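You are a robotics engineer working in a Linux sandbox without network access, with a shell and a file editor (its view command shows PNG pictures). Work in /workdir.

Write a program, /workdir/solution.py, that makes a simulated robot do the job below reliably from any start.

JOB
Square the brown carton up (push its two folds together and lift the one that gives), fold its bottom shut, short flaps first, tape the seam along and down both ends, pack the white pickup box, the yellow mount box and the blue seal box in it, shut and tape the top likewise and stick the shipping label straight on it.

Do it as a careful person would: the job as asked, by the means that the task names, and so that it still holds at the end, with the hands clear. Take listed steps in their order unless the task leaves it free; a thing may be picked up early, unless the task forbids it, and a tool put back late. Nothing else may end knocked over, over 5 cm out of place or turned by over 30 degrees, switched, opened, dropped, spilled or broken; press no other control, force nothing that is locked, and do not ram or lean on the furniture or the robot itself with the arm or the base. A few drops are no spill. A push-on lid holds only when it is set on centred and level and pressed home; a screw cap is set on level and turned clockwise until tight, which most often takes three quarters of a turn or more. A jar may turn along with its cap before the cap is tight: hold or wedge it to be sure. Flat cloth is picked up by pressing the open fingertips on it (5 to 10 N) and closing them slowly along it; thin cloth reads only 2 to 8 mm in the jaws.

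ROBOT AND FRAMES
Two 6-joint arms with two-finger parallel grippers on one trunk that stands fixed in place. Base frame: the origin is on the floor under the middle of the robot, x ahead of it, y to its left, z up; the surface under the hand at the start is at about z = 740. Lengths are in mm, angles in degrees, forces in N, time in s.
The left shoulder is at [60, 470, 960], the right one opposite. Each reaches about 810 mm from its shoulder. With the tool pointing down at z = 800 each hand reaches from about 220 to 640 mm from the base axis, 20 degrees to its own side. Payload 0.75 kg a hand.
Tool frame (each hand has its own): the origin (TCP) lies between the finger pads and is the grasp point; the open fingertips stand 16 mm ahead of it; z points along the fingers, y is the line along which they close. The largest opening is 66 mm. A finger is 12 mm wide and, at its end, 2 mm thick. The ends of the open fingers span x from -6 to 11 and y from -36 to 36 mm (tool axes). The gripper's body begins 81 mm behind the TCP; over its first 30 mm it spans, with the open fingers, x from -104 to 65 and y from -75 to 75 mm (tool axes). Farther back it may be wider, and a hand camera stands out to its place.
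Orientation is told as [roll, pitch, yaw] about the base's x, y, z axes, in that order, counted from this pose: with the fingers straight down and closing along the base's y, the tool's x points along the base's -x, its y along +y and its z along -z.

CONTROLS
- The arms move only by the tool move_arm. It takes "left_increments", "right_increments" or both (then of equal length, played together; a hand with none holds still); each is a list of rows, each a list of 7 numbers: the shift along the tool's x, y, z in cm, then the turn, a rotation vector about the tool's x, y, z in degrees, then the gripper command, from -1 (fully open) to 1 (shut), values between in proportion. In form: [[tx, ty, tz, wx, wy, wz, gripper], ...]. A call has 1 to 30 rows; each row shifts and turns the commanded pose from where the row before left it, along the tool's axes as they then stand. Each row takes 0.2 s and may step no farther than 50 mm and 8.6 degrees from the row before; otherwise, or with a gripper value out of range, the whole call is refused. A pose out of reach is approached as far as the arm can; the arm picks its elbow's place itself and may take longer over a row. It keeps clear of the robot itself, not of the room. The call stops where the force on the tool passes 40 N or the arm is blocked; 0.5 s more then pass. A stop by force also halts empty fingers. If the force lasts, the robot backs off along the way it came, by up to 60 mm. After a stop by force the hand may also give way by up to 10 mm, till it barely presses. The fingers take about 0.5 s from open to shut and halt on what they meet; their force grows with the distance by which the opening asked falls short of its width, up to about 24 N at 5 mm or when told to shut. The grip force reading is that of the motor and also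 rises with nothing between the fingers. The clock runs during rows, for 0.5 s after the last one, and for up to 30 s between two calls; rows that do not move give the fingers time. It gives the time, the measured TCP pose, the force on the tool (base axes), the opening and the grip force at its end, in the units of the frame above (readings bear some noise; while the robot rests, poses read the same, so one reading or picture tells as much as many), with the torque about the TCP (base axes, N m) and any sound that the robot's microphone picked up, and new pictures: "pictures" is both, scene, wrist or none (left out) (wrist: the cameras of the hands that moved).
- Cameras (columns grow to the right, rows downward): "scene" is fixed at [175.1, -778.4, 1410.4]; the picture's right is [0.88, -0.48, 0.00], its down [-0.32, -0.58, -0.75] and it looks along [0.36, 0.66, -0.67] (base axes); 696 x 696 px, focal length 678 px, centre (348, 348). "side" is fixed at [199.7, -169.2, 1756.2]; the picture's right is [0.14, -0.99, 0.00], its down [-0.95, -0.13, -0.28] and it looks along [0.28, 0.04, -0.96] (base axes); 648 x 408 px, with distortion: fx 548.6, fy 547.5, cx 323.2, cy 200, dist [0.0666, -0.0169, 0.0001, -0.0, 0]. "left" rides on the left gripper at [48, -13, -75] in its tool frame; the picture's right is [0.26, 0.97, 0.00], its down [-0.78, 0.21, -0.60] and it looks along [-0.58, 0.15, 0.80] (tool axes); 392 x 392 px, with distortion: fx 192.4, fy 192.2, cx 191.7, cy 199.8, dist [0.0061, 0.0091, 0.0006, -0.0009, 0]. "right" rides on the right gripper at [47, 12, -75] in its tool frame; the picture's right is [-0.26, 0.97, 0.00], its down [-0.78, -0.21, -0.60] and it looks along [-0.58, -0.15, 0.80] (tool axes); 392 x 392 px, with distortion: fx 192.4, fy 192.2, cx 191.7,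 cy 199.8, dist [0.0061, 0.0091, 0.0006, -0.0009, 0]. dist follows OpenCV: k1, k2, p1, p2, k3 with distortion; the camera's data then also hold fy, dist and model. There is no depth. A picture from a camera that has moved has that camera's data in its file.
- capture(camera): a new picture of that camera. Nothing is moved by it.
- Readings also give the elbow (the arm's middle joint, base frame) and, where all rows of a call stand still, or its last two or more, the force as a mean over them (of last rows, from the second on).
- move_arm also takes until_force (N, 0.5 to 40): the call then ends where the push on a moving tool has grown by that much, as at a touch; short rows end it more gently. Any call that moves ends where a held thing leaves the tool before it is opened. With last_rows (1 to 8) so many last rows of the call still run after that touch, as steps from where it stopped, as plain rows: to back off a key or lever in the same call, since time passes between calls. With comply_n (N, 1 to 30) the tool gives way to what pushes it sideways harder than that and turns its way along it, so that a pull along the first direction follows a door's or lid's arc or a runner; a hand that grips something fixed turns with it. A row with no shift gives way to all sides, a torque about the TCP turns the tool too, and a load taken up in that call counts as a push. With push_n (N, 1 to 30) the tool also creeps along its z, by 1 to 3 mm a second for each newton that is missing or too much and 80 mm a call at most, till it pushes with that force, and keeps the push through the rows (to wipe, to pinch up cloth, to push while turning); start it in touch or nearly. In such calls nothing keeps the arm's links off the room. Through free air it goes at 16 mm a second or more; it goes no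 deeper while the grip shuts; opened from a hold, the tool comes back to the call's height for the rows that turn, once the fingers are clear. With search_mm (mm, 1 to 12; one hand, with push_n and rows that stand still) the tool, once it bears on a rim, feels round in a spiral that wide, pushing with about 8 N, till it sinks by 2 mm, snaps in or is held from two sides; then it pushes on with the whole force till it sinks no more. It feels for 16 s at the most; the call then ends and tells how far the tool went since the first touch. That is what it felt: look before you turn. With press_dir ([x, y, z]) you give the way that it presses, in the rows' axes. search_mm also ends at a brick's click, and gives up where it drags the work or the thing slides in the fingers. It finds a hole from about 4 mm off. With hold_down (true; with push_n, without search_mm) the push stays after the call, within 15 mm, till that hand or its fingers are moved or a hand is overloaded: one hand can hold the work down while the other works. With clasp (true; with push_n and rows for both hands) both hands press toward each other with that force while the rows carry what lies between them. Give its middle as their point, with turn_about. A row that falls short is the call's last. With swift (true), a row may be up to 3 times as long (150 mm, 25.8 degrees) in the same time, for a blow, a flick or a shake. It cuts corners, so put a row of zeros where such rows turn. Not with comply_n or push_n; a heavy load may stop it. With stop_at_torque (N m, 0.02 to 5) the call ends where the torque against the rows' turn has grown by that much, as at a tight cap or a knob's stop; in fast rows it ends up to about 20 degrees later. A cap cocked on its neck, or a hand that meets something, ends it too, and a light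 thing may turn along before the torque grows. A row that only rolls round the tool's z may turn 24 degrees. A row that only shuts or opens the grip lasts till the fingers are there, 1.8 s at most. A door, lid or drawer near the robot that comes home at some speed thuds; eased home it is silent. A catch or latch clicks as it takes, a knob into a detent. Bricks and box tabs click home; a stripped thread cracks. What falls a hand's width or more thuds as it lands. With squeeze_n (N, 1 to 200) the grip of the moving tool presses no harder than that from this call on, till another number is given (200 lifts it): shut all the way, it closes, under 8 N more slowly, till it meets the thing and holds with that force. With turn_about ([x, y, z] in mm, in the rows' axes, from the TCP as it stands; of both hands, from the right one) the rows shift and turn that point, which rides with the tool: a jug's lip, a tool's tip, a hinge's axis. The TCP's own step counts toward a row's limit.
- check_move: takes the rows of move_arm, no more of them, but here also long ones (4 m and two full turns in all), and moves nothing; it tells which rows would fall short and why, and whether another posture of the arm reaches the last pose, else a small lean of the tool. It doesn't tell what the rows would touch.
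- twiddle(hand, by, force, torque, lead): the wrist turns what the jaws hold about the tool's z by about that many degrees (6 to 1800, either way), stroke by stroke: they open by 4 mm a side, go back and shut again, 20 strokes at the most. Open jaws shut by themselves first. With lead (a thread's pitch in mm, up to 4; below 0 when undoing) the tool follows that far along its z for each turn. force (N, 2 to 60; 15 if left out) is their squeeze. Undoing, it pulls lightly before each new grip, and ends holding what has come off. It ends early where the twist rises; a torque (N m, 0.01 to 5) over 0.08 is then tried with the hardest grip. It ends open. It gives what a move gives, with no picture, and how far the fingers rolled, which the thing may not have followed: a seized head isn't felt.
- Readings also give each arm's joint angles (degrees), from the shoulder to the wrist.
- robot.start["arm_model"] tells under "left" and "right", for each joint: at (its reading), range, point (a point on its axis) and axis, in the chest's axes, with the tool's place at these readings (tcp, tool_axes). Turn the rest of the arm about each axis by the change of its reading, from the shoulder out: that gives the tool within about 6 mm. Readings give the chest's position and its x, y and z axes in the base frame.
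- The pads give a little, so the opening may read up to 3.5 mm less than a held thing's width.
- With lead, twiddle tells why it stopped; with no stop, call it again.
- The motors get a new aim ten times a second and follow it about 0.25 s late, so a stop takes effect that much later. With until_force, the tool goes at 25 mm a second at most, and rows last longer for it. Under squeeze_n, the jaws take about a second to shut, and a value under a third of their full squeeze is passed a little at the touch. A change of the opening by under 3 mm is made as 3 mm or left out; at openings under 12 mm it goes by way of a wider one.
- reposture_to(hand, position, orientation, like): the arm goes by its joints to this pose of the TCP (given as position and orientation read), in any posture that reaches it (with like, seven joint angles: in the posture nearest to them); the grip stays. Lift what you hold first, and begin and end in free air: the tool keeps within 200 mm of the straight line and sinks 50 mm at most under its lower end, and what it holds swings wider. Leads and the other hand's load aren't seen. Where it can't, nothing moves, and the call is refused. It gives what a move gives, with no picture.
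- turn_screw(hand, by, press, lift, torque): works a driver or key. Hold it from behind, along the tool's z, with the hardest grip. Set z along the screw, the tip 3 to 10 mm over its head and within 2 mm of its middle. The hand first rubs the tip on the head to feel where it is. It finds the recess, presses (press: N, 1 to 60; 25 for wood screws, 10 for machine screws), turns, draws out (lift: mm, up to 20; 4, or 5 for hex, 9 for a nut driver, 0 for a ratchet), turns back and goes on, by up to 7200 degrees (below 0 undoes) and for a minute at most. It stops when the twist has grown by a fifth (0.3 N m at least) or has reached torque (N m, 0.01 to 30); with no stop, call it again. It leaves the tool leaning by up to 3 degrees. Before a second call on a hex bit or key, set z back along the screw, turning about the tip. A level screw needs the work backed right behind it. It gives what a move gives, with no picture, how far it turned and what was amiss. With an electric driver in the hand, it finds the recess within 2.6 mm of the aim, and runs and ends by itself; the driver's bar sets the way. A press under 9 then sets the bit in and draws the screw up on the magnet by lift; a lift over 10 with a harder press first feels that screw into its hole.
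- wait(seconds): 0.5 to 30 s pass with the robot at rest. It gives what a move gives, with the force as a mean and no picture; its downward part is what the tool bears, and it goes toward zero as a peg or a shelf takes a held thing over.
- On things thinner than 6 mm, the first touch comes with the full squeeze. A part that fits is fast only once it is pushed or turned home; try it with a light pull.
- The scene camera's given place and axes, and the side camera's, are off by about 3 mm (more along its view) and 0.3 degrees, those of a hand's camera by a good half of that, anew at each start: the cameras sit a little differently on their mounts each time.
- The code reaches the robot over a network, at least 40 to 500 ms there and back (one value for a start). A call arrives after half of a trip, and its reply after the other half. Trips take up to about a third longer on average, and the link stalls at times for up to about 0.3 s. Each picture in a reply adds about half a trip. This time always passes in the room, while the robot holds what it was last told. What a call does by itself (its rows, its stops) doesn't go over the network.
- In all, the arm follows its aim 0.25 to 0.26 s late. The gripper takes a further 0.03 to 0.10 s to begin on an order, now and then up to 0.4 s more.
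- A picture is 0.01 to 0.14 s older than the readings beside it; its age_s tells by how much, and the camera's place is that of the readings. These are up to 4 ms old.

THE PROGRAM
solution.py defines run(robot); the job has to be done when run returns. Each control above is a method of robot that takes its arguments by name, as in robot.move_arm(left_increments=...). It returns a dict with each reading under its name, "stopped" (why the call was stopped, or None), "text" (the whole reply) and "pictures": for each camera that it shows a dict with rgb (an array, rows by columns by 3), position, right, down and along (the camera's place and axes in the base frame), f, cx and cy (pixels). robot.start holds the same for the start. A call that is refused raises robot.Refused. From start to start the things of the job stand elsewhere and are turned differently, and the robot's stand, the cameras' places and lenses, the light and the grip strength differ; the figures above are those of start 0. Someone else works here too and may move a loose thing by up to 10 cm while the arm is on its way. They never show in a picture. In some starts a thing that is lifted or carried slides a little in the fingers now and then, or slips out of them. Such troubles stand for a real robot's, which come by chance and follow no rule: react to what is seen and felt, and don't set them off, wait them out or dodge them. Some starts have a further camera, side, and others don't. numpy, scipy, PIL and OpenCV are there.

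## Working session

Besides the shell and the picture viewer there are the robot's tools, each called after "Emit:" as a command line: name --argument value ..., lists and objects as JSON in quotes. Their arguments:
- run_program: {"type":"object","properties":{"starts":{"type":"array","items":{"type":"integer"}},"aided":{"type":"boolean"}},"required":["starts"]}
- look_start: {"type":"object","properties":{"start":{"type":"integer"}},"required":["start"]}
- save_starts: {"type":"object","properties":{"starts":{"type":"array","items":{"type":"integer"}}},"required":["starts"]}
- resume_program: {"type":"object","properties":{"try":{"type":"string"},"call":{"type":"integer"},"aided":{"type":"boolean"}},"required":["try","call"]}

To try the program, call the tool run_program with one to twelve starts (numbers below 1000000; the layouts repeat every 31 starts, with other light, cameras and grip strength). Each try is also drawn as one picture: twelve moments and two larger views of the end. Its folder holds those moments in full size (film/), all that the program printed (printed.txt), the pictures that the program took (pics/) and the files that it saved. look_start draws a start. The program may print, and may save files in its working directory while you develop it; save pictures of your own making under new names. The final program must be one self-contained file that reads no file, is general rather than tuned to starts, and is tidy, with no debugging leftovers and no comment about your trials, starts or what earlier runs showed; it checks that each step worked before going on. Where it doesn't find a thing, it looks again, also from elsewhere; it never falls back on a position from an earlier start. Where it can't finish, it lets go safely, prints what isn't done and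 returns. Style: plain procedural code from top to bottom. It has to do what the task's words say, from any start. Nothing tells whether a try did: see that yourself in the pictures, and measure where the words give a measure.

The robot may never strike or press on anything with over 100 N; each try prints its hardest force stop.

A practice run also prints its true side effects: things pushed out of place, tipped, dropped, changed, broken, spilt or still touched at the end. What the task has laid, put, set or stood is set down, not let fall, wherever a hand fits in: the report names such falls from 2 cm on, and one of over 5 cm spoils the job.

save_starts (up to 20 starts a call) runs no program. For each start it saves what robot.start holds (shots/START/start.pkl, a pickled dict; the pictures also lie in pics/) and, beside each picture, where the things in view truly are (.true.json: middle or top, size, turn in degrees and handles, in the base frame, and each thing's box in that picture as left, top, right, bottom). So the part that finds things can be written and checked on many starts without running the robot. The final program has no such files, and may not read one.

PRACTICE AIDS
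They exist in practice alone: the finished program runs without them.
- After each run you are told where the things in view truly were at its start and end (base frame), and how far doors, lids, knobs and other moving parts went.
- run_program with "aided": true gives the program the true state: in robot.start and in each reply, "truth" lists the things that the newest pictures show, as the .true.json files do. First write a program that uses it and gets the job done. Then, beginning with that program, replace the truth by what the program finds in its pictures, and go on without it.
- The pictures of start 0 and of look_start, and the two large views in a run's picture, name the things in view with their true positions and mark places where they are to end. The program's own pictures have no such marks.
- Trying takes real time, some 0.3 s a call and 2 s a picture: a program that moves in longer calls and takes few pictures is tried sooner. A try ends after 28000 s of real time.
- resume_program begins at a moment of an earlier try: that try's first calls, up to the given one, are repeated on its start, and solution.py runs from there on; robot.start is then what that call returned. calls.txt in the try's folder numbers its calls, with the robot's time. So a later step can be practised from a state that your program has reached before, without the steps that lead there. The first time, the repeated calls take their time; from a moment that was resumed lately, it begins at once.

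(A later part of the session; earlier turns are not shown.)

```bash
cd /workdir; cat dev/p/2_vision.py dev/p/3_survey.py
```

```text
# ---------------------------------------------------------------- seeing

FINGER_SHADE = np.array([(x, y, z) for z, xs, thickness in ((17, (-7, 11), 4), (-20, (-21, 20), 20), (-50, (-34, 31), 28),
                                                            (-62, (-30, 30), 28)) for x in xs for y in (-1, thickness)], float)


def camera_in(picture):
    return pose(picture["position"], np.column_stack([picture[axis] for axis in ("right", "down", "along")]))


def camera_of(view):
    return tool_pose(view.side, view.read + arms[view.side].offset) @ arms[view.side].mount


def project(view, camera, points):
    """Column and row of the points in the view's picture, and their depth."""
    local = (points - camera[:3, 3]) @ camera[:3, :3]
    return local[..., :2] / np.maximum(local[..., 2:], 1) * view.focal + view.centre, local[..., 2]


def paint(view, camera, bodies, scale=1):
    """Where the view shows the convex bodies, each given by its corners."""
    image = np.zeros(np.multiply(view.rgb.shape[:2], scale), np.uint8)
    for body in bodies:
        pixels, depth = project(view, camera, body)
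        if (depth > 6).sum() > 2:
            pixels = np.clip((pixels[depth > 6] + 0.5) * scale - 0.5, -3000, 3000)
            cv2.fillConvexPoly(image, cv2.convexHull(np.round(pixels * 8).astype(np.int32)), 1, shift=3)
    return image


def sample(image, pixels, order=1, outside=0):
    return map_coordinates(image, np.moveaxis(pixels, -1, 0)[::-1], order=order, cval=outside)


def snapshot(side):
    picture = ask("capture", camera=side)["pictures"][side]
    arm, other = arms[side], OTHER[side]
    read = joints_for(side, mounting[side] @ camera_in(picture) @ inverse(arm.lens), arm.read)
    view = SimpleNamespace(side=side, read=arm.read.copy() if read is None else read,
                           focal=np.array([picture["f"], picture.get("fy", picture["f"])]),
                           centre=np.array([picture["cx"], picture["cy"]]) - 0.5)
    matrix = np.vstack([np.column_stack([np.diag(view.focal), view.centre]), Z])
    view.rgb = cv2.undistort(np.ascontiguousarray(picture["rgb"]), matrix, np.asarray(picture.get("dist", np.zeros(5)), float))
    view.opening, view.other = arm.opening, (arms[other].read.copy(), arms[other].opening)
    return develop(view)


def develop(view):
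    """Marks what the robot hides in the view, and gives its colours as logarithms of their ratio to the table's."""
    other = OTHER[view.side]
    tool, points, _ = chain(other, view.other[0] + arms[other].offset)
    limbs = [point + 28 * CORNERS for link in (1, 2) for point in np.linspace(points[link], points[link + 1], 8)]
    stand = corners([cuboid((60, y, 790), (170, y + 100, 825)) for y in range(-600, 600, 100)])
    hidden = paint(view, camera_of(view), [apply(tool, hand_points(view.other[1])), *limbs, *stand])
    finger = FINGER_SHADE + Y * view.opening / 2
    hidden |= paint(view, arms[view.side].lens, [finger, finger * (1, -1, 1)])
    view.hidden = cv2.dilate(hidden | (view.rgb.max(2) == 0).astype(np.uint8), np.ones((9, 9), np.uint8))
    view.hidden[:3] = view.hidden[-3:] = view.hidden[:, :3] = view.hidden[:, -3:] = 1
    view.colour = gaussian_filter(view.rgb.astype(np.float32), (0.6, 0.6, 0))
    bluish = (brown(view) < -0.6) & (view.hidden == 0)
    table = np.median(view.colour[bluish], axis=0) if bluish.sum() > 1500 else np.array([105, 135, 175])
    view.red, view.green, view.blue = np.moveaxis(np.log((view.colour + 20) / (table + 20)).astype(np.float32), 2, 0)
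    return view


def brown(view):
    red, green, blue = np.moveaxis(view.colour, 2, 0)
    return (red - blue) / (red + green + blue + 150) / 0.12


def unprinted(score):
    return cv2.morphologyEx(score, cv2.MORPH_CLOSE, cv2.getStructuringElement(cv2.MORPH_ELLIPSE, (5, 5)))


def white(view):
    return unprinted(np.minimum(view.red / 0.55, (view.blue + 0.15) / 0.3))


def yellow(view):
    return unprinted((2.2 * view.green - 1.2 * view.red - view.blue) / 0.25)


def blue(view):
    return unprinted((1.7 * view.blue - 0.7 * view.red) / 0.25)


def red(view):
    return (view.red + view.blue - 2 * view.green - 0.15) / 0.4


def tabletop(view):
    return np.minimum((0.22 - np.abs(view.red - view.blue)) / 0.08, (view.green + 0.6) / 0.1)


def gaze(target, tilt, towards, roll, distance, high=15):
    """The tool pose that has the target this high over the fingers, in the part of the picture that they leave free."""
    return leaning(target, tilt, towards, roll, at=np.array([high, 0, distance]))


def view_from(side, goal):
    travel(side, goal)
    return snapshot(side)


def outline(view, camera, boxes, spacing=5):
    """Points on the outline that the boxes have in the view, as weights on their corners, and the outward normals."""
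    first, second = ((np.arange(len(boxes))[:, None] * 8 + end).ravel() for end in EDGES.T)
    ends = boxes.reshape(-1, 3)
    counts = (np.linalg.norm(ends[first] - ends[second], axis=1) / spacing).astype(int)
    share = np.concatenate([(np.arange(count) + 0.5) / max(count, 1) for count in counts])[:, None]
    first, second = np.repeat(first, counts), np.repeat(second, counts)
    points = ends[first] * (1 - share) + ends[second] * share
    pixels, depth = project(view, camera, points)
    along = project(view, camera, points + (ends[second] - ends[first]) * 0.01)[0] - pixels
    normals = along[:, ::-1] * (1, -1) / (np.linalg.norm(along, axis=1, keepdims=True) + 1e-9)
    filled = paint(view, camera, boxes, 2)
    ahead, behind = (sum(sample(filled, (pixels + way * step * normals) * 2 + 0.5, 0, 1) for step in (0.9, 4)) > 0 for way in (1, -1))
    keep = (ahead != behind) & (depth > 20) & (sample(view.hidden, pixels, 0, 1) == 0)
    return (first[keep], second[keep], share[keep]), (normals * np.where(ahead, -1, 1)[:, None])[keep]


def spots_on(boxes, weights):
    first, second, share = weights
    ends = boxes.reshape(-1, 3)
    return ends[first] * (1 - share) + ends[second] * share


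def edges_near(view, score, pixels, normals, reach):
    """The place along each normal where the score falls most steeply, and whether there is such an edge."""
    steps = np.arange(-reach - 1.5, reach + 1.51, 0.5)
    lines = pixels[:, None] + steps[:, None] * normals[:, None]
    fall = gaussian_filter(-2 * np.gradient(sample(score, lines), axis=1), (0, 1)) * (sample(view.hidden, lines, 0, 1) == 0)
    peak = np.zeros(fall.shape, bool)
    peak[:, 2:-2] = (fall[:, 2:-2] >= fall[:, 1:-3]) & (fall[:, 2:-2] > fall[:, 3:-1]) & (fall[:, 3:-1] != 0) & (fall[:, 1:-3] != 0)
    best = np.clip((fall * peak * (1 - 0.3 * np.abs(steps) / reach)).argmax(1), 1, len(steps) - 2)
    before, at, after = (fall[np.arange(len(best)), best + k] for k in (-1, 0, 1))
    offset = steps[best] + 0.25 * (before - after) / np.minimum(before - 2 * at + after, -1e-6)
    return pixels + offset[:, None] * normals, peak[np.arange(len(best)), best] & (at > 0.15)


def fit(views, tint, scene, guess, spread, reaches=(14, 8, 4, 2.5)):
    """Fits the outline of a model to the edges of a tint in the views.

    scene(values) gives the cameras and the corners of the model's solids. The result is the fitted values,
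    the share of the outline that lies on an edge, and the number of outline points that were in sight.
    """
    scores = [tint(view) for view in views]
    values = guess = np.array(guess, float)

    def misses(trial):
        cameras, boxes = scene(trial)
        return np.concatenate([((project(view, camera, spots_on(boxes, weights))[0] - edge) * normals).sum(1)[found]
                               for view, camera, (weights, normals, edge, found) in zip(views, cameras, matches)])

    for reach in reaches:
        cameras, boxes = scene(values)
        matches = []
        for view, camera, score in zip(views, cameras, scores):
            weights, normals = outline(view, camera, boxes)
            pixels = project(view, camera, spots_on(boxes, weights))[0]
            matches.append((weights, normals, *edges_near(view, score, pixels, normals, reach)))
        miss = misses(values)
        # The last unknown is the width by which blur and dark cut edges make every outline look smaller.
        slopes = np.column_stack([(misses(values + nudge) - miss) * 1000 for nudge in np.diag(spread) / 1000]
                                 + [np.full(len(miss), 0.3)])
        prior, step = np.append((values - guess) / spread, 0), np.zeros(len(values) + 1)
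        for width in np.geomspace(reach, max(0.7, reach / 6), 6):
            weighted = slopes.T / (1 + ((miss + slopes @ step) / width) ** 2) / (1 + width ** 2)
            step = -np.linalg.solve(weighted @ slopes + np.eye(len(step)), weighted @ miss + prior)
        values = values + step[:-1] * spread
    in_sight = sum(len(normals) for _, normals, _, _ in matches)
    return values, (np.abs(miss + slopes @ step) < 1.3).sum() / max(in_sight, 1), in_sight


def fit_shape(views, tint, shape, guess, spread, **options):
    """As fit, for a shape(values) that gives solids in the base frame."""
    cameras = [camera_of(view) for view in views]
    return fit(views, tint, lambda values: (cameras, corners(shape(values))), guess, spread, **options)


def from_above(views, tint, height, area, cell):
    """How much of the tint the views show in each cell of a level plane; area is its least and greatest x and y."""
    xs, ys = (np.arange(low, high, cell) for low, high in np.transpose(area))
    points = np.dstack([*np.meshgrid(xs, ys, indexing="ij"), np.full((len(xs), len(ys)), height)])
    total, weight = np.zeros((2, len(xs), len(ys)))
    for view in views:
        camera = camera_of(view)
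        pixels, depth = project(view, camera, points)
        steep = ((camera[2, 3] - height) / np.linalg.norm(points - camera[:3, 3], axis=2)) ** 3
        seen = steep * (depth > 20) * (sample(view.hidden, pixels, 0, 1) == 0)
        total += seen * sample(np.clip(tint(view), 0, 1), pixels)
        weight += seen
    return total / (weight + 0.05), points


def best_place(evidence, points, stencil, radius, yaws):
    """The x, y and yaw at which a stencil agrees best with a map of evidence, and how well."""
    cell = points[1, 0, 0] - points[0, 0, 0]
    ticks = np.arange(-int(radius / cell), int(radius / cell) + 1) * cell
    grid = np.dstack(np.meshgrid(ticks, ticks, indexing="ij"))
    found = []
    for yaw in yaws:
        inside, around = stencil(*np.moveaxis(grid @ rz(yaw)[:2, :2], 2, 0))
        kernel = inside / inside.sum() - around / around.sum()
        agreement = cv2.filter2D(evidence.astype(np.float32), -1, kernel.astype(np.float32), borderType=cv2.BORDER_CONSTANT)
        cell_of_best = np.unravel_index(agreement.argmax(), agreement.shape)
        found.append((agreement[cell_of_best], (*points[cell_of_best][:2], yaw)))
    merit, place = max(found)
    return np.array(place), merit


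def oblong(length, width, rim):
    def stencil(x, y):
        out = np.maximum(np.abs(x) - length / 2, np.abs(y) - width / 2)
        return out < 0, (out >= 0) & (out < rim)
    return stencil


# ---------------------------------------------------------------- finding the things

WORKSPACE = (130, -720), (800, 640)
UNSEEN = [cuboid((0, -900, 700), (900, 900, 830)), cuboid((590, -900, 700), (900, 900, 1010))]


def gun_stencil(x, y):
    out = np.minimum(np.hypot(x - 37, y - 7.5) - 38, np.maximum(np.abs(x + 86) - 65, np.abs(y + 20) - 12))
    return out < 0, (out >= 0) & (out < 14)


def leaflet_stencil(x, y):
    inside = (np.abs(x - 30) < 30) & (np.abs(y) < 210)
    return inside, (np.abs(x - 15) < 45) & (np.abs(y) < 240) & ~inside


def box_look(name, tint):
    """The sides of a box may lie in deep shadow, so that only its top has the tint."""
    length, width, height = BOXES[name]
    top = cuboid((-length / 2, -width / 2, height - 0.5), (length / 2, width / 2, height))
    return tint, height, oblong(length, width, 12), [[top], SHAPES[name]], range(-90, 90, 6)


# Of each thing: its tint, the height and the stencil of that tint from above, the tinted shapes and its turns.
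LOOKS = {FEEDER: (white, 75, oblong(114, 76, 14), [[LABEL]], range(-90, 90, 5)),
         GUN: (red, 48, gun_stencil, [GUN_RED], range(-180, 180, 4)),
         **{name: box_look(name, tint) for name, tint in zip(BOXES, (white, yellow, blue))}}


def footprint(frame, solids):
    return cv2.convexHull(corners(placed(frame, solids)).reshape(-1, 3)[:, :2].astype(np.float32))[:, 0]


def blot(evidence, points, but=()):
    """The evidence without the cells on which known things stand."""
    evidence, cell = evidence.copy(), points[1, 0, 0] - points[0, 0, 0]
    for name, thing in things.items():
        if name not in but and thing.frame is not None:
            cells = (footprint(thing.frame, thing.solids) - points[0, 0, :2]) / cell
            cv2.fillConvexPoly(evidence, np.round(cells[:, ::-1]).astype(np.int32), 0)
    return evidence


def locate(name, views, area=WORKSPACE, least_support=0.55):
    """The frame of a thing that the views show within the area, or None."""
    tint, height, stencil, shapes, yaws = LOOKS[name]
    evidence, points = from_above(views, tint, TABLE + height, area, 3)
    in_reach = np.min([np.linalg.norm((points - shoulder)[..., :2], axis=2) for shoulder in SHOULDER.values()], 0) < 720
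    evidence, found = blot(evidence * in_reach, points, [name]), []

    def with_stickers(view):
        return np.maximum(tint(view), white(view)) if name in BOXES else tint(view)

    def shape(values):
        return placed(shifted(on_table(*values[:3]), values[3] * Z), solids)

    for _ in range(3):
        guess, merit = best_place(evidence, points, stencil, 175 if name == GUN else 80, yaws)
        evidence = evidence * (np.linalg.norm(points[..., :2] - guess[:2], axis=2) > 45)
        for turn, solids in product((0, -14, 14), shapes) if merit > 0.25 else ():
            values, support, in_sight = fit_shape(views, with_stickers, shape, [*guess + (0, 0, turn), 0],
                                                  np.array([5, 5, 5, 2]), reaches=(8, 5, 3, 2.5))
            if support >= least_support and in_sight > 25:
                found.append((merit + support, *values[:3]))
            if support > 0.85:
                break
    note(name, np.array(max(found)[1:]) if found else np.zeros(3), max(found)[0] if found else 0.0)
    return on_table(*max(found)[1:]) if found else None


def look_at(side, target, tilt, towards, distance, high=15):
    """A view of the target from about that direction and distance, in the handiest posture that has room."""
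    solids, choice = obstacles(), []
    for lean, turn, roll, back in product((0, 12, -12, 25), (0, 25, -25), range(-135, 181, 45), (0, 50)):
        joints = joints_for(side, gaze(target, tilt + lean, towards + turn, roll, distance + back, high))
        if margin(joints) > 6 and joints[2] > 15:
            cost = abs(lean) + abs(turn) * sin(abs(tilt)) + back / 4 + np.abs(joints - joints_aimed(side)).max() / 12
            choice.append((cost, joints))
    for _, joints in sorted(choice, key=lambda entry: entry[0]):
        if clearance(side, [joints], solids) > 30:
            return view_from(side, joints)
    raise OutOfSight(f"the {side} hand finds no place to look from")


def side_of(point):
    return LEFT if point[1] > 0 else RIGHT


def sweep(side, spots):
    rest(OTHER[side])
    views = []
    for x, y, tilt, roll in spots:
        goal = gaze(np.array([x, -SIGN[side] * y, TABLE]), tilt, 0, SIGN[side] * roll, 350)
        if room_for([{side: goal}]) > 15:
            views.append(view_from(side, goal))
    return views


def survey():
    """Views of the whole table within reach."""
    spots = (240, 520, -10, 0), (420, 500, 8, 20), (620, 380, 25, 0), (460, 150, 15, 0), (250, 220, -8, -20)
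    return sweep(LEFT, spots) + sweep(RIGHT, spots)


def second_survey():
    """Views of the table from elsewhere."""
    spots = (330, 600, 0, 80), (560, 520, 20, -70), (330, 380, 0, -80), (560, 220, 22, 60), (330, 90, 5, 70)
    return sweep(RIGHT, spots) + sweep(LEFT, spots)


def calibration_views(side, target, count=7):
    """Views of the target from postures that differ as much as they can."""
    rest(OTHER[side])
    solids, choice = obstacles(), []
    for tilt, turn, roll, distance in product((5, 25, 45), range(-60, 61, 30), range(-135, 181, 45), (190, 280)):
        joints = joints_for(side, gaze(target, tilt, bearing(target - SHOULDER[side]) + turn, roll, distance))
        if margin(joints) > 12 and joints[2] > 25 and joints[4] > 20 and clearance(side, [joints], solids) > 50:
            choice.append(joints)
    weight, chosen = np.array([3, 3, 2, 1.2, 1.2, 0.6]), [np.median(choice, axis=0)]
    for _ in range(count):
        chosen.append(max(choice, key=lambda joints: min(norm((joints - other) * weight) for other in chosen)))
    return [view_from(side, joints) for joints in sorted(chosen[1:], key=lambda joints: joints[5])]


def spot_flat_carton(views):
    evidence, points = from_above(views, lambda view: 2 * brown(view) - 0.5, TABLE + 8, WORKSPACE, 8)
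    place, merit = best_place(evidence, points, oblong(LONG + SHORT, 2 * (HINGE["front"] + FLAP), 40), 290, range(-180, 0, 4))
    return place if merit > 0.35 else None


def calibrate(views, place):
    """Finds the errors of the joints' readings and of the cameras' and arms' mounts from the flat carton's outline."""
    boxes = corners(FLAT_SHAPE)

    def scene(values):
        for side, own in zip(SIDES, values[3:].reshape(2, -1)):
            arms[side].offset, arms[side].mount = own[:6], arms[side].lens @ pose(own[6:9], rotation(own[9:12]))
            mounting[side] = pose(own[12:15]) @ turned(rotation([*own[15:], 0]), SHOULDER[side])
        return [camera_of(view) for view in views], apply(on_table(*values[:3]), boxes)

    spread = np.array([25, 25, 6] + 2 * ([4] * 6 + [1.5] * 3 + [0.2] * 3 + [2.5] * 3 + [0.4] * 2))
    values, support, _ = fit(views, brown, scene, [*place] + [0] * 34, spread, reaches=(30, 20, 12, 6, 3, 2.5))
    scene(values)
    return values[:3], support


def slot_first(views, place):
    """The flat carton's place, turned so that the slots of its upper layer lie on the side of its negative x."""
    def dark(x):
        slots = apply(on_table(*place), [(x, y, 3 * CARD) for y in (-105, -90, -75, 75, 90, 105)])
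        shades = []
        for view in views:
            pixels = project(view, camera_of(view), slots)[0]
            shades += list(sample(view.red, pixels)[sample(view.hidden, pixels, 0, 1) == 0])
        return -np.median(shades)
    return place if dark((SHORT - LONG) / 2) > dark((LONG - SHORT) / 2) else place + (0, 0, 180)


def find_table(views):
    """Notes the outline of the table's top, and the leaflet that stands on it."""
    evidence, points = from_above(views, tabletop, TABLE, ((100, -800), (880, 800)), 5)
    top = cv2.morphologyEx((evidence > 0.5).astype(np.uint8), cv2.MORPH_OPEN, np.ones((5, 5), np.uint8))
    _, parts, sizes, _ = cv2.connectedComponentsWithStats(top)
    top = np.isin(parts, 1 + np.flatnonzero(sizes[1:, cv2.CC_STAT_AREA] > 1500))
    world.table = cv2.convexHull(points[top][:, :2].astype(np.float32))
    covered = np.zeros(top.shape)
    cv2.fillConvexPoly(covered, cv2.convexHull(np.argwhere(top)[:, ::-1].astype(np.int32)), 1)
    place, merit = best_place(blot(covered * (1 - evidence), points), points, leaflet_stencil, 250, range(-40, 41, 2))
    note(LEAFLET, place, merit)
    if merit > 0.6:
        things[LEAFLET] = SimpleNamespace(frame=on_table(*place), solids=SHAPES[LEAFLET])


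def inside_table(point):
    return cv2.pointPolygonTest(world.table, (float(point[0]), float(point[1])), True)


def find_things():
    things.clear()
    for side, arm in arms.items():
        arm.offset, arm.mount, mounting[side] = np.zeros(6), arm.lens, np.eye(4)
    things["unseen"] = SimpleNamespace(frame=np.eye(4), solids=UNSEEN)
    views = survey()
    if spot_flat_carton(views) is None:
        views += second_survey()
    place = spot_flat_carton(views)
    if place is None:
        raise Trouble("the flat carton is not in sight")
    for side in (RIGHT, LEFT):
        views += calibration_views(side, np.array([*place[:2], TABLE]))
    place, support = calibrate(views, place)
    note("calibrated", place, support)
    if support < 0.85:
        raise Trouble("the views of the flat carton do not agree")
    views = [develop(view) for view in views]
    del things["unseen"]
    things[CARTON] = SimpleNamespace(upright=False, skew=FLAT, flaps={}, others=[])
    set_carton(slot_first(views, place))
    for name in LOOKS:
        things[name] = SimpleNamespace(frame=None, solids=SHAPES[name])
    for name in (FEEDER, GUN):
        things[name].frame = locate(name, views, least_support=0.3)
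    find_table(views)
    for name in BOXES:
        things[name].frame = locate(name, views, least_support=0.15)
    for name in LOOKS:
        if things[name].frame is None:
            search(name)
    for name in BOXES:
        side = side_of(things[name].frame[:2, 3])
        rest(OTHER[side])
        inspect(name, side)


def search(name):
    views = []
    for look in (second_survey, survey):
        views += look()
        frame = locate(name, views, least_support=0.15 if name in BOXES else 0.3)
        if frame is not None:
            things[name].frame = frame
            return
    raise Trouble(f"the {name} is not in sight")


def inspect(name, side):
    """Looks at a thing from just above, and follows it up if it is not where it was."""
    thing = things[name]
    for attempt in range(5):
        middle, frame = apply(thing.frame, LOOKS[name][1] * Z), None
        distance = (190 if name == GUN else 120) + 70 * (attempt % 2)
        with suppress(OutOfSight):
            view = look_at(side, middle, 5, bearing(middle - SHOULDER[side]), distance)
            frame = locate(name, [view], (middle[:2] - 290, middle[:2] + 290))
        if frame is not None:
            moved, thing.frame = norm(frame[:2, 3] - middle[:2]), frame
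            if moved < 25:
                return
        elif attempt == 1:
            search(name)
    raise Trouble(f"the {name} is not clearly seen")


def note(*values):
    pass
```

```bash
cd /workdir; cat dev/p/4_handling.py dev/p/8_pack.py dev/p/9_run.py
```

```text
# ---------------------------------------------------------------- picking up and putting down

GRIP_DEPTH = 13
GUN_HANDLE, GUN_GRIP = 22, np.array([-48.0, -20, 24])


def gun_hold(droop=40):
    """The gun's frame in the tool's; it is gripped at a slant, and can pivot between the pads."""
    return pose(orientation=ry(-droop) @ np.diag([1.0, -1, -1])) @ pose(-GUN_GRIP)


def holds_for(name):
    """The ways to hold a thing, each as its frame in the tool's frame."""
    if name == GUN:
        return [gun_hold()]
    length, width, height = BOXES[name]
    hold = pose((TIP[0] + (length - width) / 8, 0, TIP[2] - GRIP_DEPTH + height), DOWN)
    return [hold @ pose(orientation=rz(turn)) for turn in range(0, 360, 90 if length == width else 180)]


def grasp_room(name, side, frame, hold):
    tool = frame @ inverse(hold)
    return room_for([{side: tool}, {side: shifted(tool, 45 * Z)}], [name, "table"])


def over(side, tool, height):
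    return eased(side, shifted(tool, height * Z))


def slide_free(name, side):
    """Presses on a box that stands too close to something to be gripped, and drags it away."""
    frame, goal, (length, _, height) = things[name].frame, free_place(name, []), BOXES[name]
    if goal is None:
        raise Trouble(f"there is no free place for the {name}")
    shift = goal[:3, 3] - frame[:3, 3]

    def room(tool):
        return room_for([{side: shifted(tool, step)} for step in (45 * Z, 0 * Z, shift / 2, shift)], [name, "table"])

    jaws([side], 22)
    slants = [(0, 0), *((14, towards) for towards in range(0, 360, 90))]
    tools = [frame @ leaning(np.array([along * length, 0, height]), tilt, towards, towards + roll)
             for along, (tilt, towards), roll in product((0, -0.22, 0.22), slants, (90, 270, 0, 180))]
    tool = max(tools, key=lambda tool: min(room(tool), 8))
    if room(tool) < 1:
        raise Trouble(f"the {side} hand cannot get at the {name}")
    travel(side, over(side, tool, 70))
    go({side: shifted(tool, 12 * Z)}, step=12)
    move(*({side: pushing(side, shifted(tool, share * shift), 3 * share * unit(shift) - 6 * Z)} for share in (0, 1)), step=6)
    things[name].frame = shifted(frame, (tool_now(side) - tool)[:3, 3] * (1, 1, 0))
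    move({side: shifted(tool_now(side), 15 * Z)}, {side: over(side, tool_now(side), 70)}, step=10)
    jaws([side], OPEN)


def pick(name, side, later=lambda hold: 999):
    """Takes a thing up; later(hold) tells how much room that hold leaves where the thing is to go."""
    thing, arm = things[name], arms[side]
    width = GUN_HANDLE if name == GUN else BOXES[name][1]
    jaws([side], OPEN)
    for _ in range(4):
        inspect(name, side)
        hold = max(holds_for(name), key=lambda hold: min(grasp_room(name, side, thing.frame, hold), later(hold)))
        if name in BOXES and grasp_room(name, side, thing.frame, hold) < 1:
            slide_free(name, side)
            continue
        tool = thing.frame @ inverse(hold)
        travel(side, over(side, tool, 70))
        go({side: shifted(tool, (45 if name == GUN else 32) * Z)}, step=15)
        middle = thing.frame[:2, 3]
        frame = locate(name, [snapshot(side)], (middle - 200, middle + 200), 0.45)
        if frame is not None and norm(frame[:2, 3] - middle) < 10:
            tool = min((frame @ inverse(other) for other in holds_for(name)), key=lambda other: apart(other, tool, 1, 1))
            go({side: shifted(tool, 25 * Z)}, step=10)
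            lower(side, tool)
            if tool_now(side)[2, 3] < tool[2, 3] + 7:
                if grip([side], width, 200 if name == GUN else 10):
                    arm.held, arm.hold, arm.origin = name, hold, tool @ hold
                    arm.load, thing.frame = apply(hold, wire(thing.solids, 15)), None
                    if name == GUN and world.home_of_gun is None:
                        world.home_of_gun = arm.origin
                    move({side: over(side, tool, 60)}, step=10)
                    return
                jaws([side], OPEN)
        move({side: over(side, tool, 70)}, step=20)
    raise Trouble(f"the {name} could not be gripped")


def lower(side, tool):
    """Takes the hand straight to a pose near by, with the allowance for sag that its aim has now."""
    move({side: shifted(tool, tool_aimed(side)[:3, 3] - tool_now(side)[:3, 3])}, step=7)


def carry(name, side, use, later=lambda hold: 999):
    """Takes a thing up, unless it is in the hand, and uses it; where it slips out, takes it up again."""
    for tries_left in (2, 1, 0):
        try:
            if arms[side].held is None:
                pick(name, side, later)
            return use()
        except Dropped as why:
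            if not tries_left:
                raise
            say(f"Taking it up again: {why}.")
            withdraw([side], 50 * Z)


def let_go(side, opening=OPEN):
    arm = arms[side]
    things[arm.held].frame = on_table(*place_of(tool_now(side) @ arm.hold))
    arm.held = arm.load = None
    jaws([side], opening)


def put(side, frame):
    """Sets the held thing down on the table."""
    arm = arms[side]
    tool = frame @ inverse(arm.hold)
    travel(side, over(side, tool, 100 if arm.held == GUN else 70))
    go({side: shifted(tool, (60 if arm.held == GUN else 20) * Z)}, step=15)
    move({side: tool}, step=8)
    if tool_now(side)[2, 3] > tool[2, 3] + 3:
        lower(side, shifted(tool, -2 * Z))
    let_go(side)
    move({side: shifted(tool, 35 * Z)}, {side: over(side, tool, 80)}, step=15)


def free_place(name, zones):
    """The nearest place for a thing that is on the table, out of the zones, and where a hand can get at it."""
    thing, side, solids = things[name], mover_of(name), obstacles([name, "table"]) + zones
    x, y, yaw = place_of(thing.frame)
    outline_of_thing, choice = wire(thing.solids, 25), []
    turns = range(-45, 46, 15) if name == GUN else (0, 45, 90, 135)
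    for spot in product(range(270, 660, 20), range(-640, 641, 20), yaw + np.array(turns)):
        if 230 < norm(spot[:2] - SHOULDER[side][:2]) < 530 and inside_table(spot) > 45:
            choice.append((norm(np.subtract(spot, (x, y, yaw))), spot))
    for room, (_, spot) in product((28, 12), sorted(choice)):
        frame = on_table(*spot)
        if (gap(apply(frame, outline_of_thing), solids) > room
                and min(map(inside_table, footprint(frame, thing.solids))) > 10
                and max(grasp_room(name, side, frame, hold) for hold in holds_for(name)) > room / 2):
            return frame
    return None


def mover_of(name):
    return LEFT if name == GUN else side_of(things[name].frame[:2, 3] + (0, 100))


def in_the_way(zones):
    return [name for name in (GUN, *BOXES) if gap(apply(things[name].frame, wire(things[name].solids, 15)), zones) < 0]


def clear(zones):
    """Moves the boxes and the gun that are in the zones out of them."""
    for name in in_the_way(zones):
        side, frame = mover_of(name), free_place(name, zones)
        if frame is None:
            raise Trouble(f"there is no free place for the {name}")
        rest(OTHER[side])
        carry(name, side, lambda: put(side, frame), lambda hold: grasp_room(name, side, frame, hold))


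# ---------------------------------------------------------------- turning the carton over and packing it

# Each box's place in the seam's frame.
SLOTS = {"white box": (-44, 29), "yellow box": (-50, -29), "blue box": (55, 0)}


def tip_over():
    """Rolls the carton between both hands onto its side, with its open flaps towards the robot."""
    carton = things[CARTON]
    turn_to(ACROSS)
    start = carton.frame @ pose(orientation=rx(90) @ rz(180))
    lifted = pose((world.spot[0] + 10, start[1, 3], TABLE + 185), rz(90))
    end = pose((world.spot[0] + 45, start[1, 3], TABLE + SHORT / 2 + CARD), rz(90) @ rx(90))

    def hands(frame, out=0, push=0):
        """Open fingertips on both end walls."""
        frame = frame @ pose((0, 35, -8), rx(18))
        stage = {side: frame @ aimed(-way * (LONG / 2 + CARD + out) * X, way * X, way * Y) for side, way in SIGN.items()}
        return {side: pushing(side, stage[side], way * push * frame[:3, 0]) for side, way in SIGN.items()}

    lying = {"upright": False, "skew": 180 - carton.skew, "flaps": {(wall, FAR_END): 90.0 for wall in HINGE}}
    foresee({**lying, "place": np.array([*end[:2, 3], ACROSS])})
    jaws(SIDES, 46)
    bring(raised(hands(start, 35), 90))
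    go(hands(start, 30), hands(start, 10), step=15)
    move(hands(start), hands(start, push=11), step=4.5)
    move(hands(lifted, push=11), step=10)
    move(*(hands(lifted @ pose(orientation=rx(angle)), push=11) for angle in range(6, 91, 6)), step=15, turn=8)
    move(hands(shifted(end, 25 * Z), push=11), step=15)
    move(hands(end, push=11), step=6)
    move(hands(end), hands(end, 25), step=6)
    move(raised(hands(end, 40), 110))
    vars(carton).update(lying)
    set_carton((*end[:2, 3], ACROSS))
    measure_carton()
    if carton.upright:
        raise Trouble("the carton did not go over")


def spread_long_flaps():
    """Bends the long flaps outwards, to make room for the hand."""
    seam = seam_frame()

    def inside(angle, off=0, push=0):
        stage = {}
        for side in SIDES:
            way = SIGN[side]
            point, inward = on_long_flap(way, 0, -angle, 58, -7.5 - off)
            tool = seam @ aimed(point, (way * sin(37), way * 0.1, -cos(37)), -way * Y)
            stage[side] = pushing(side, tool, -push * seam[:3, :3] @ inward)
        return stage

    foresee_flaps({FRONT: -16.0, BACK: -16.0})
    jaws(SIDES, 0)
    bring(raised(inside(0, 18), 60))
    go(inside(0, 18), step=15)
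    move(inside(0), *(inside(angle, push=min(7, angle / 2)) for angle in range(8, 41, 8)), step=7)
    move(inside(20), inside(0, 12), step=10)
    move(raised(inside(0, 12), 70))
    bend({FRONT: -16.0, BACK: -16.0})
    measure_carton()


def pack(name):
    """Stands a box in its slot; the hand leans towards the carton's middle."""
    thing, (x, y) = things[name], SLOTS[name]
    side = side_of(thing.frame[:2, 3])
    rest(OTHER[side])
    pick(name, side)
    arm, seam = arms[side], seam_frame()
    orientation = axes((np.sign(x) * sin(8) * (name != "white box"), np.sign(y) * sin(15), -1), -np.sign(x) * Y)
    box = pose(orientation=orientation) @ arm.hold
    low, high = corners(placed(box, thing.solids))[0].min(0), corners(placed(box, thing.solids))[0].max(0)
    floor = -2 * HINGE["front"] + CARD
    tool = seam @ pose((x - (low[0] + high[0]) / 2, y - (low[1] + high[1]) / 2, floor - low[2]), orientation)
    travel(side, over(side, tool, 200))
    go({side: over(side, tool, 95)}, step=20)
    go({side: shifted(tool, 35 * Z)}, step=10)
    move({side: shifted(tool, 5 * Z)}, step=8)
    note("packed", apply(inverse(tool), tool_now(side)[:3, 3]))
    if not near({side: tool}, 45):
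        raise Trouble(f"the {name} does not go into the carton")
    let_go(side, arm.opening + 10)
    move({side: shifted(tool, 30 * Z)}, step=8)
    move({side: over(side, tool, 95)}, {side: over(side, tool, 200)}, step=20)


def pack_boxes():
    for name in SLOTS:
        if name not in world.packed:
            if not (np.abs(apply(inverse(seam_frame()), things[name].frame[:3, 3])[:2]) < (LONG / 2, SHORT / 2)).all():
                turn_to(ACROSS)
                if max(things[CARTON].flaps.get(flap, 0) for flap in (FRONT, BACK)) > -4 and not world.packed:
                    spread_long_flaps()
                pack(name)
            things[name].frame = None
            world.packed.append(name)
    measure_carton()


# ---------------------------------------------------------------- the label

def carton_top():
    return seam_frame() @ pose(CARD * Z)


def label_pinch(frame, x, z, tilt, aside):
    """The right hand's pads at x and z of a label's frame, pointing along it, but tilted down and turned aside."""
    return {RIGHT: frame @ aimed(np.array([x, 0, z]), (cos(tilt), 0, -sin(tilt)), Z, PAD) @ turned(ry(aside), PAD)}


def dab(x, z, press=0):
    return {LEFT: pushing(LEFT, carton_top() @ leaning(np.array([x, 0, z]), 20, 225, -45), -press * Z)}


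def peel_label():
    """Takes the label by the end that stands out of its feeder, and pulls it off."""
    turn_to(ACROSS)
    rest(LEFT)
    inspect(FEEDER, RIGHT)
    feeder = things[FEEDER].frame @ pose(75 * Z)

    def merit(tilt, aside):
        stages = [label_pinch(feeder, -72, z, tilt, aside) for z in (12, 90)]
        stages += [label_pinch(carton_top(), -49, z, 35, aside) for z in (25, 90)]
        return min(room_for(stages), 14) - tilt / 10 - abs(aside) / 10

    def holding(x, z):
        return label_pinch(feeder, x, z, tilt, world.aside)

    jaws([RIGHT], 33)
    tilt, world.aside = max(product(range(30, 52, 4), range(-60, 61, 15)), key=lambda way: merit(*way))
    note("label way", tilt, world.aside, merit(tilt, world.aside))
    travel(RIGHT, holding(-78, 30)[RIGHT])
    go(holding(-72, 12), step=10)
    go(holding(-49, 0), step=8)
    jaws([RIGHT], 0)
    move(holding(-55, 12), holding(-72, 35), holding(-72, 90), step=6)
    note("peeled")
    left_behind = locate(FEEDER, [snapshot(RIGHT)], (feeder[:2, 3] - 150, feeder[:2, 3] + 150))
    if left_behind is not None and apart(left_behind, things[FEEDER].frame, 12, 8) < 1:
        raise Trouble("the label stays on its feeder")
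    arms[RIGHT].load = wire([cuboid((-35, -60, 16), (42, 0, 110), turned(ry(-world.aside), PAD))], 20)
    world.label = "in the hand"


def lay_label():
    """Lowers the label's free end on the carton, where the left hand holds it while the right one lets go."""
    def holding(x, z):
        return label_pinch(carton_top(), x, z, 35, world.aside)

    travel(RIGHT, holding(-60, 125)[RIGHT])
    arms[RIGHT].load = None
    go(holding(-19, 90), step=15)
    for x, z in ((-19, 70), (-30, 52), (-42, 30), (-49, 8)):
        go(holding(x, z), step=6)
    jaws([LEFT], 43)
    travel(LEFT, dab(40, 50)[LEFT])
    go(dab(40, 12))
    move(dab(40, 0, 6), step=5)
    world.label = "laid"
    jaws([RIGHT], 8)
    move(holding(-62, 10), holding(-85, 18), step=5)
    move(holding(-170, 100), step=20)
    note("laid")
    move(dab(40, 25))


def label_on_top():
    """The label's x, y and yaw on the carton's top, or None."""
    top = carton_top()
    view = look_at(LEFT, top[:3, 3], 5, bearing(top[:3, 3] - SHOULDER[LEFT]), 150)
    evidence, points = from_above([view], white, top[2, 3], (top[:2, 3] - 130, top[:2, 3] + 130), 2)
    place, merit = best_place(evidence, points, LOOKS[FEEDER][2], 80, range(-90, 90))
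    place = place_of(inverse(top) @ on_table(*place))
    note("label", place, merit)
    return place if merit > 0.4 else None


def stick_label():
    if world.label == "on its feeder":
        peel_label()
    if world.label == "in the hand":
        lay_label()
    else:
        jaws([LEFT], 43)
        travel(LEFT, dab(0, 50)[LEFT])
    for x in (0, -25, -48):
        go(dab(x, 15))
        move(dab(x, 0, 6), step=5)
        move(dab(x, 20))
    move(dab(60, 100))
    rest(RIGHT)
    jaws([LEFT], OPEN)
    place = label_on_top()
    if place is None:
        world.label = "on its feeder"
        raise Trouble("the label is not on the carton")
    if abs(wrap(place[2], 180)) > 8:
        say("The label is not straight.")


# ---------------------------------------------------------------- the job

def work_zones():
    """The room that the carton and the hands need while it stands."""
    return placed(on_table(*world.spot, 0), [*disc((0, 0), 160, 0, 300, 4), cuboid((-90, -260, 30), (110, 260, 300))])


def squaring_zones(start, place):
    """The room that the flat carton needs on its way, and the hands at its folds."""
    flat = [cuboid((-195, -136, 0), (195, 136, 300))]
    return ([zone for step in np.linspace(start, place, 6) for zone in placed(on_table(*step), flat)]
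            + placed(on_table(*place), [cuboid((-330, -75, 0), (330, 95, 300))]))


def make_room():
    """Chooses where to work, and moves what is in the way there."""
    start = place_of(things[CARTON].frame)
    start[2] = ACROSS + wrap(start[2] - ACROSS)
    edge = 400 - inside_table((400, 0))
    x = max(edge + 85, 388)
    world.spot = np.array([x, SHOULDER[LEFT][1] - np.sqrt(565 ** 2 - (x - SHOULDER[LEFT][0]) ** 2)])
    movable, choice, least = [GUN, *BOXES], [], max(edge + 100, 405)
    for x, y, world.dodge in product(least + np.array([0, 10, 25]), range(-105, 31, 15), (0, 25)):
        place = np.array([x, y, ACROSS])
        fold, but = left_fold(place, FLAT), [CARTON, "table", *movable]
        if gap(apply(on_table(*place), wire(FLAT_SHAPE, 40)), obstacles(but)) > 8:
            room = room_for([{RIGHT: at_right_fold(fold, LONG + SHORT + 15, 0)}], but)
            zones = squaring_zones(start, place) + work_zones()
            cost = 20 * max(0, 22 - room) + 50 * len(in_the_way(zones)) + norm(place - start) / 4 + abs(x - 415)
            choice.append((cost + 1.5 * max(y + 95, 0) + 2 * world.dodge, place, world.dodge, zones))
    for _, world.flat_place, world.dodge, zones in sorted(choice, key=lambda entry: entry[0]):
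        if all(free_place(name, zones) is not None for name in in_the_way(zones)):
            note("plan", round(edge), world.spot, start, world.flat_place, world.dodge)
            return clear(zones)
    raise Trouble("the table has no room for the work")


def turn_over():
    if is_shut(OPEN_END):
        tip_over()
    stand_up()


def put_gun_back():
    gun, home = things[GUN], world.home_of_gun
    if apart(gun.frame, home, 20, 12) > 1:
        for shift in (0, 60, 120, 180, 240):
            spot = world.spot - (0, shift)
            frame = carton_frame((*spot, ACROSS), True, things[CARTON].solids) if shift else things[CARTON].frame
            if gap(apply(home, wire(gun.solids, 15)), placed(frame, things[CARTON].solids)) > 20:
                break
        if shift:
            turn_to(ACROSS, spot)
        rest(RIGHT)
        carry(GUN, LEFT, lambda: put(LEFT, home))


STEPS = [("find the things", find_things), ("make room", make_room), ("square the carton up", square_up),
         ("stand it bottom up", stand_up), ("shut and tape its bottom", shut_and_tape), ("turn it over", turn_over),
         ("pack the boxes", pack_boxes), ("shut and tape its top", shut_and_tape), ("stick the label on", stick_label),
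         ("put the tape gun back", put_gun_back), ("take the hands away", lambda: rest(*SIDES))]


def free_hands():
    """Takes the push off both hands, lets go of card, backs them off and puts back what they hold."""
    if CARTON in things:
        world.doubtful = [solid for state in things[CARTON].others for solid in solids_of(state)]
    for side, arm in arms.items():
        with suppress(Trouble):
            move({side: tool_now(side)}, step=10)
            if arm.held is None and arm.opening > arm.jaws + 1.5:
                jaws([side], arm.opening + 30)
    for side, arm in arms.items():
        for shift in (40 * (Z if arm.held else -tool_aimed(side)[:3, 2]), 60 * Z, 60 * Z, 60 * Z):
            if clearance(side, [joints_now(side)], obstacles()) < (80 if arm.held else 25):
                with suppress(Trouble):
                    withdraw([side], shift)
    for side in sorted(SIDES, key=lambda side: arms[side].held is not None):
        arm = arms[side]
        if arm.held:
            arm.hold = gun_hold() if arm.held == GUN else arm.hold
            put(side, arm.origin)
        rest(side)


def accomplish(what, step):
    """Does a step; where it goes wrong, frees the hands, sees what has become of the carton and goes on from there."""
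    for attempt in range(4):
        try:
            if attempt:
                free_hands()
                if CARTON in things:
                    measure_carton(in_doubt=True)
            step()
            return True
        except (Trouble, ValueError, cv2.error) as why:
            say(f"Could not {what}: {why}.")
    return False


def run(robot):
    wake(robot)
    for number, (what, step) in enumerate(STEPS):
        if not accomplish(what, step):
            with suppress(Trouble):
                free_hands()
            say("Not done: " + ", ".join(what for what, _ in STEPS[number:]) + ".")
            return
    say("The carton is packed, taped and labelled.")
```

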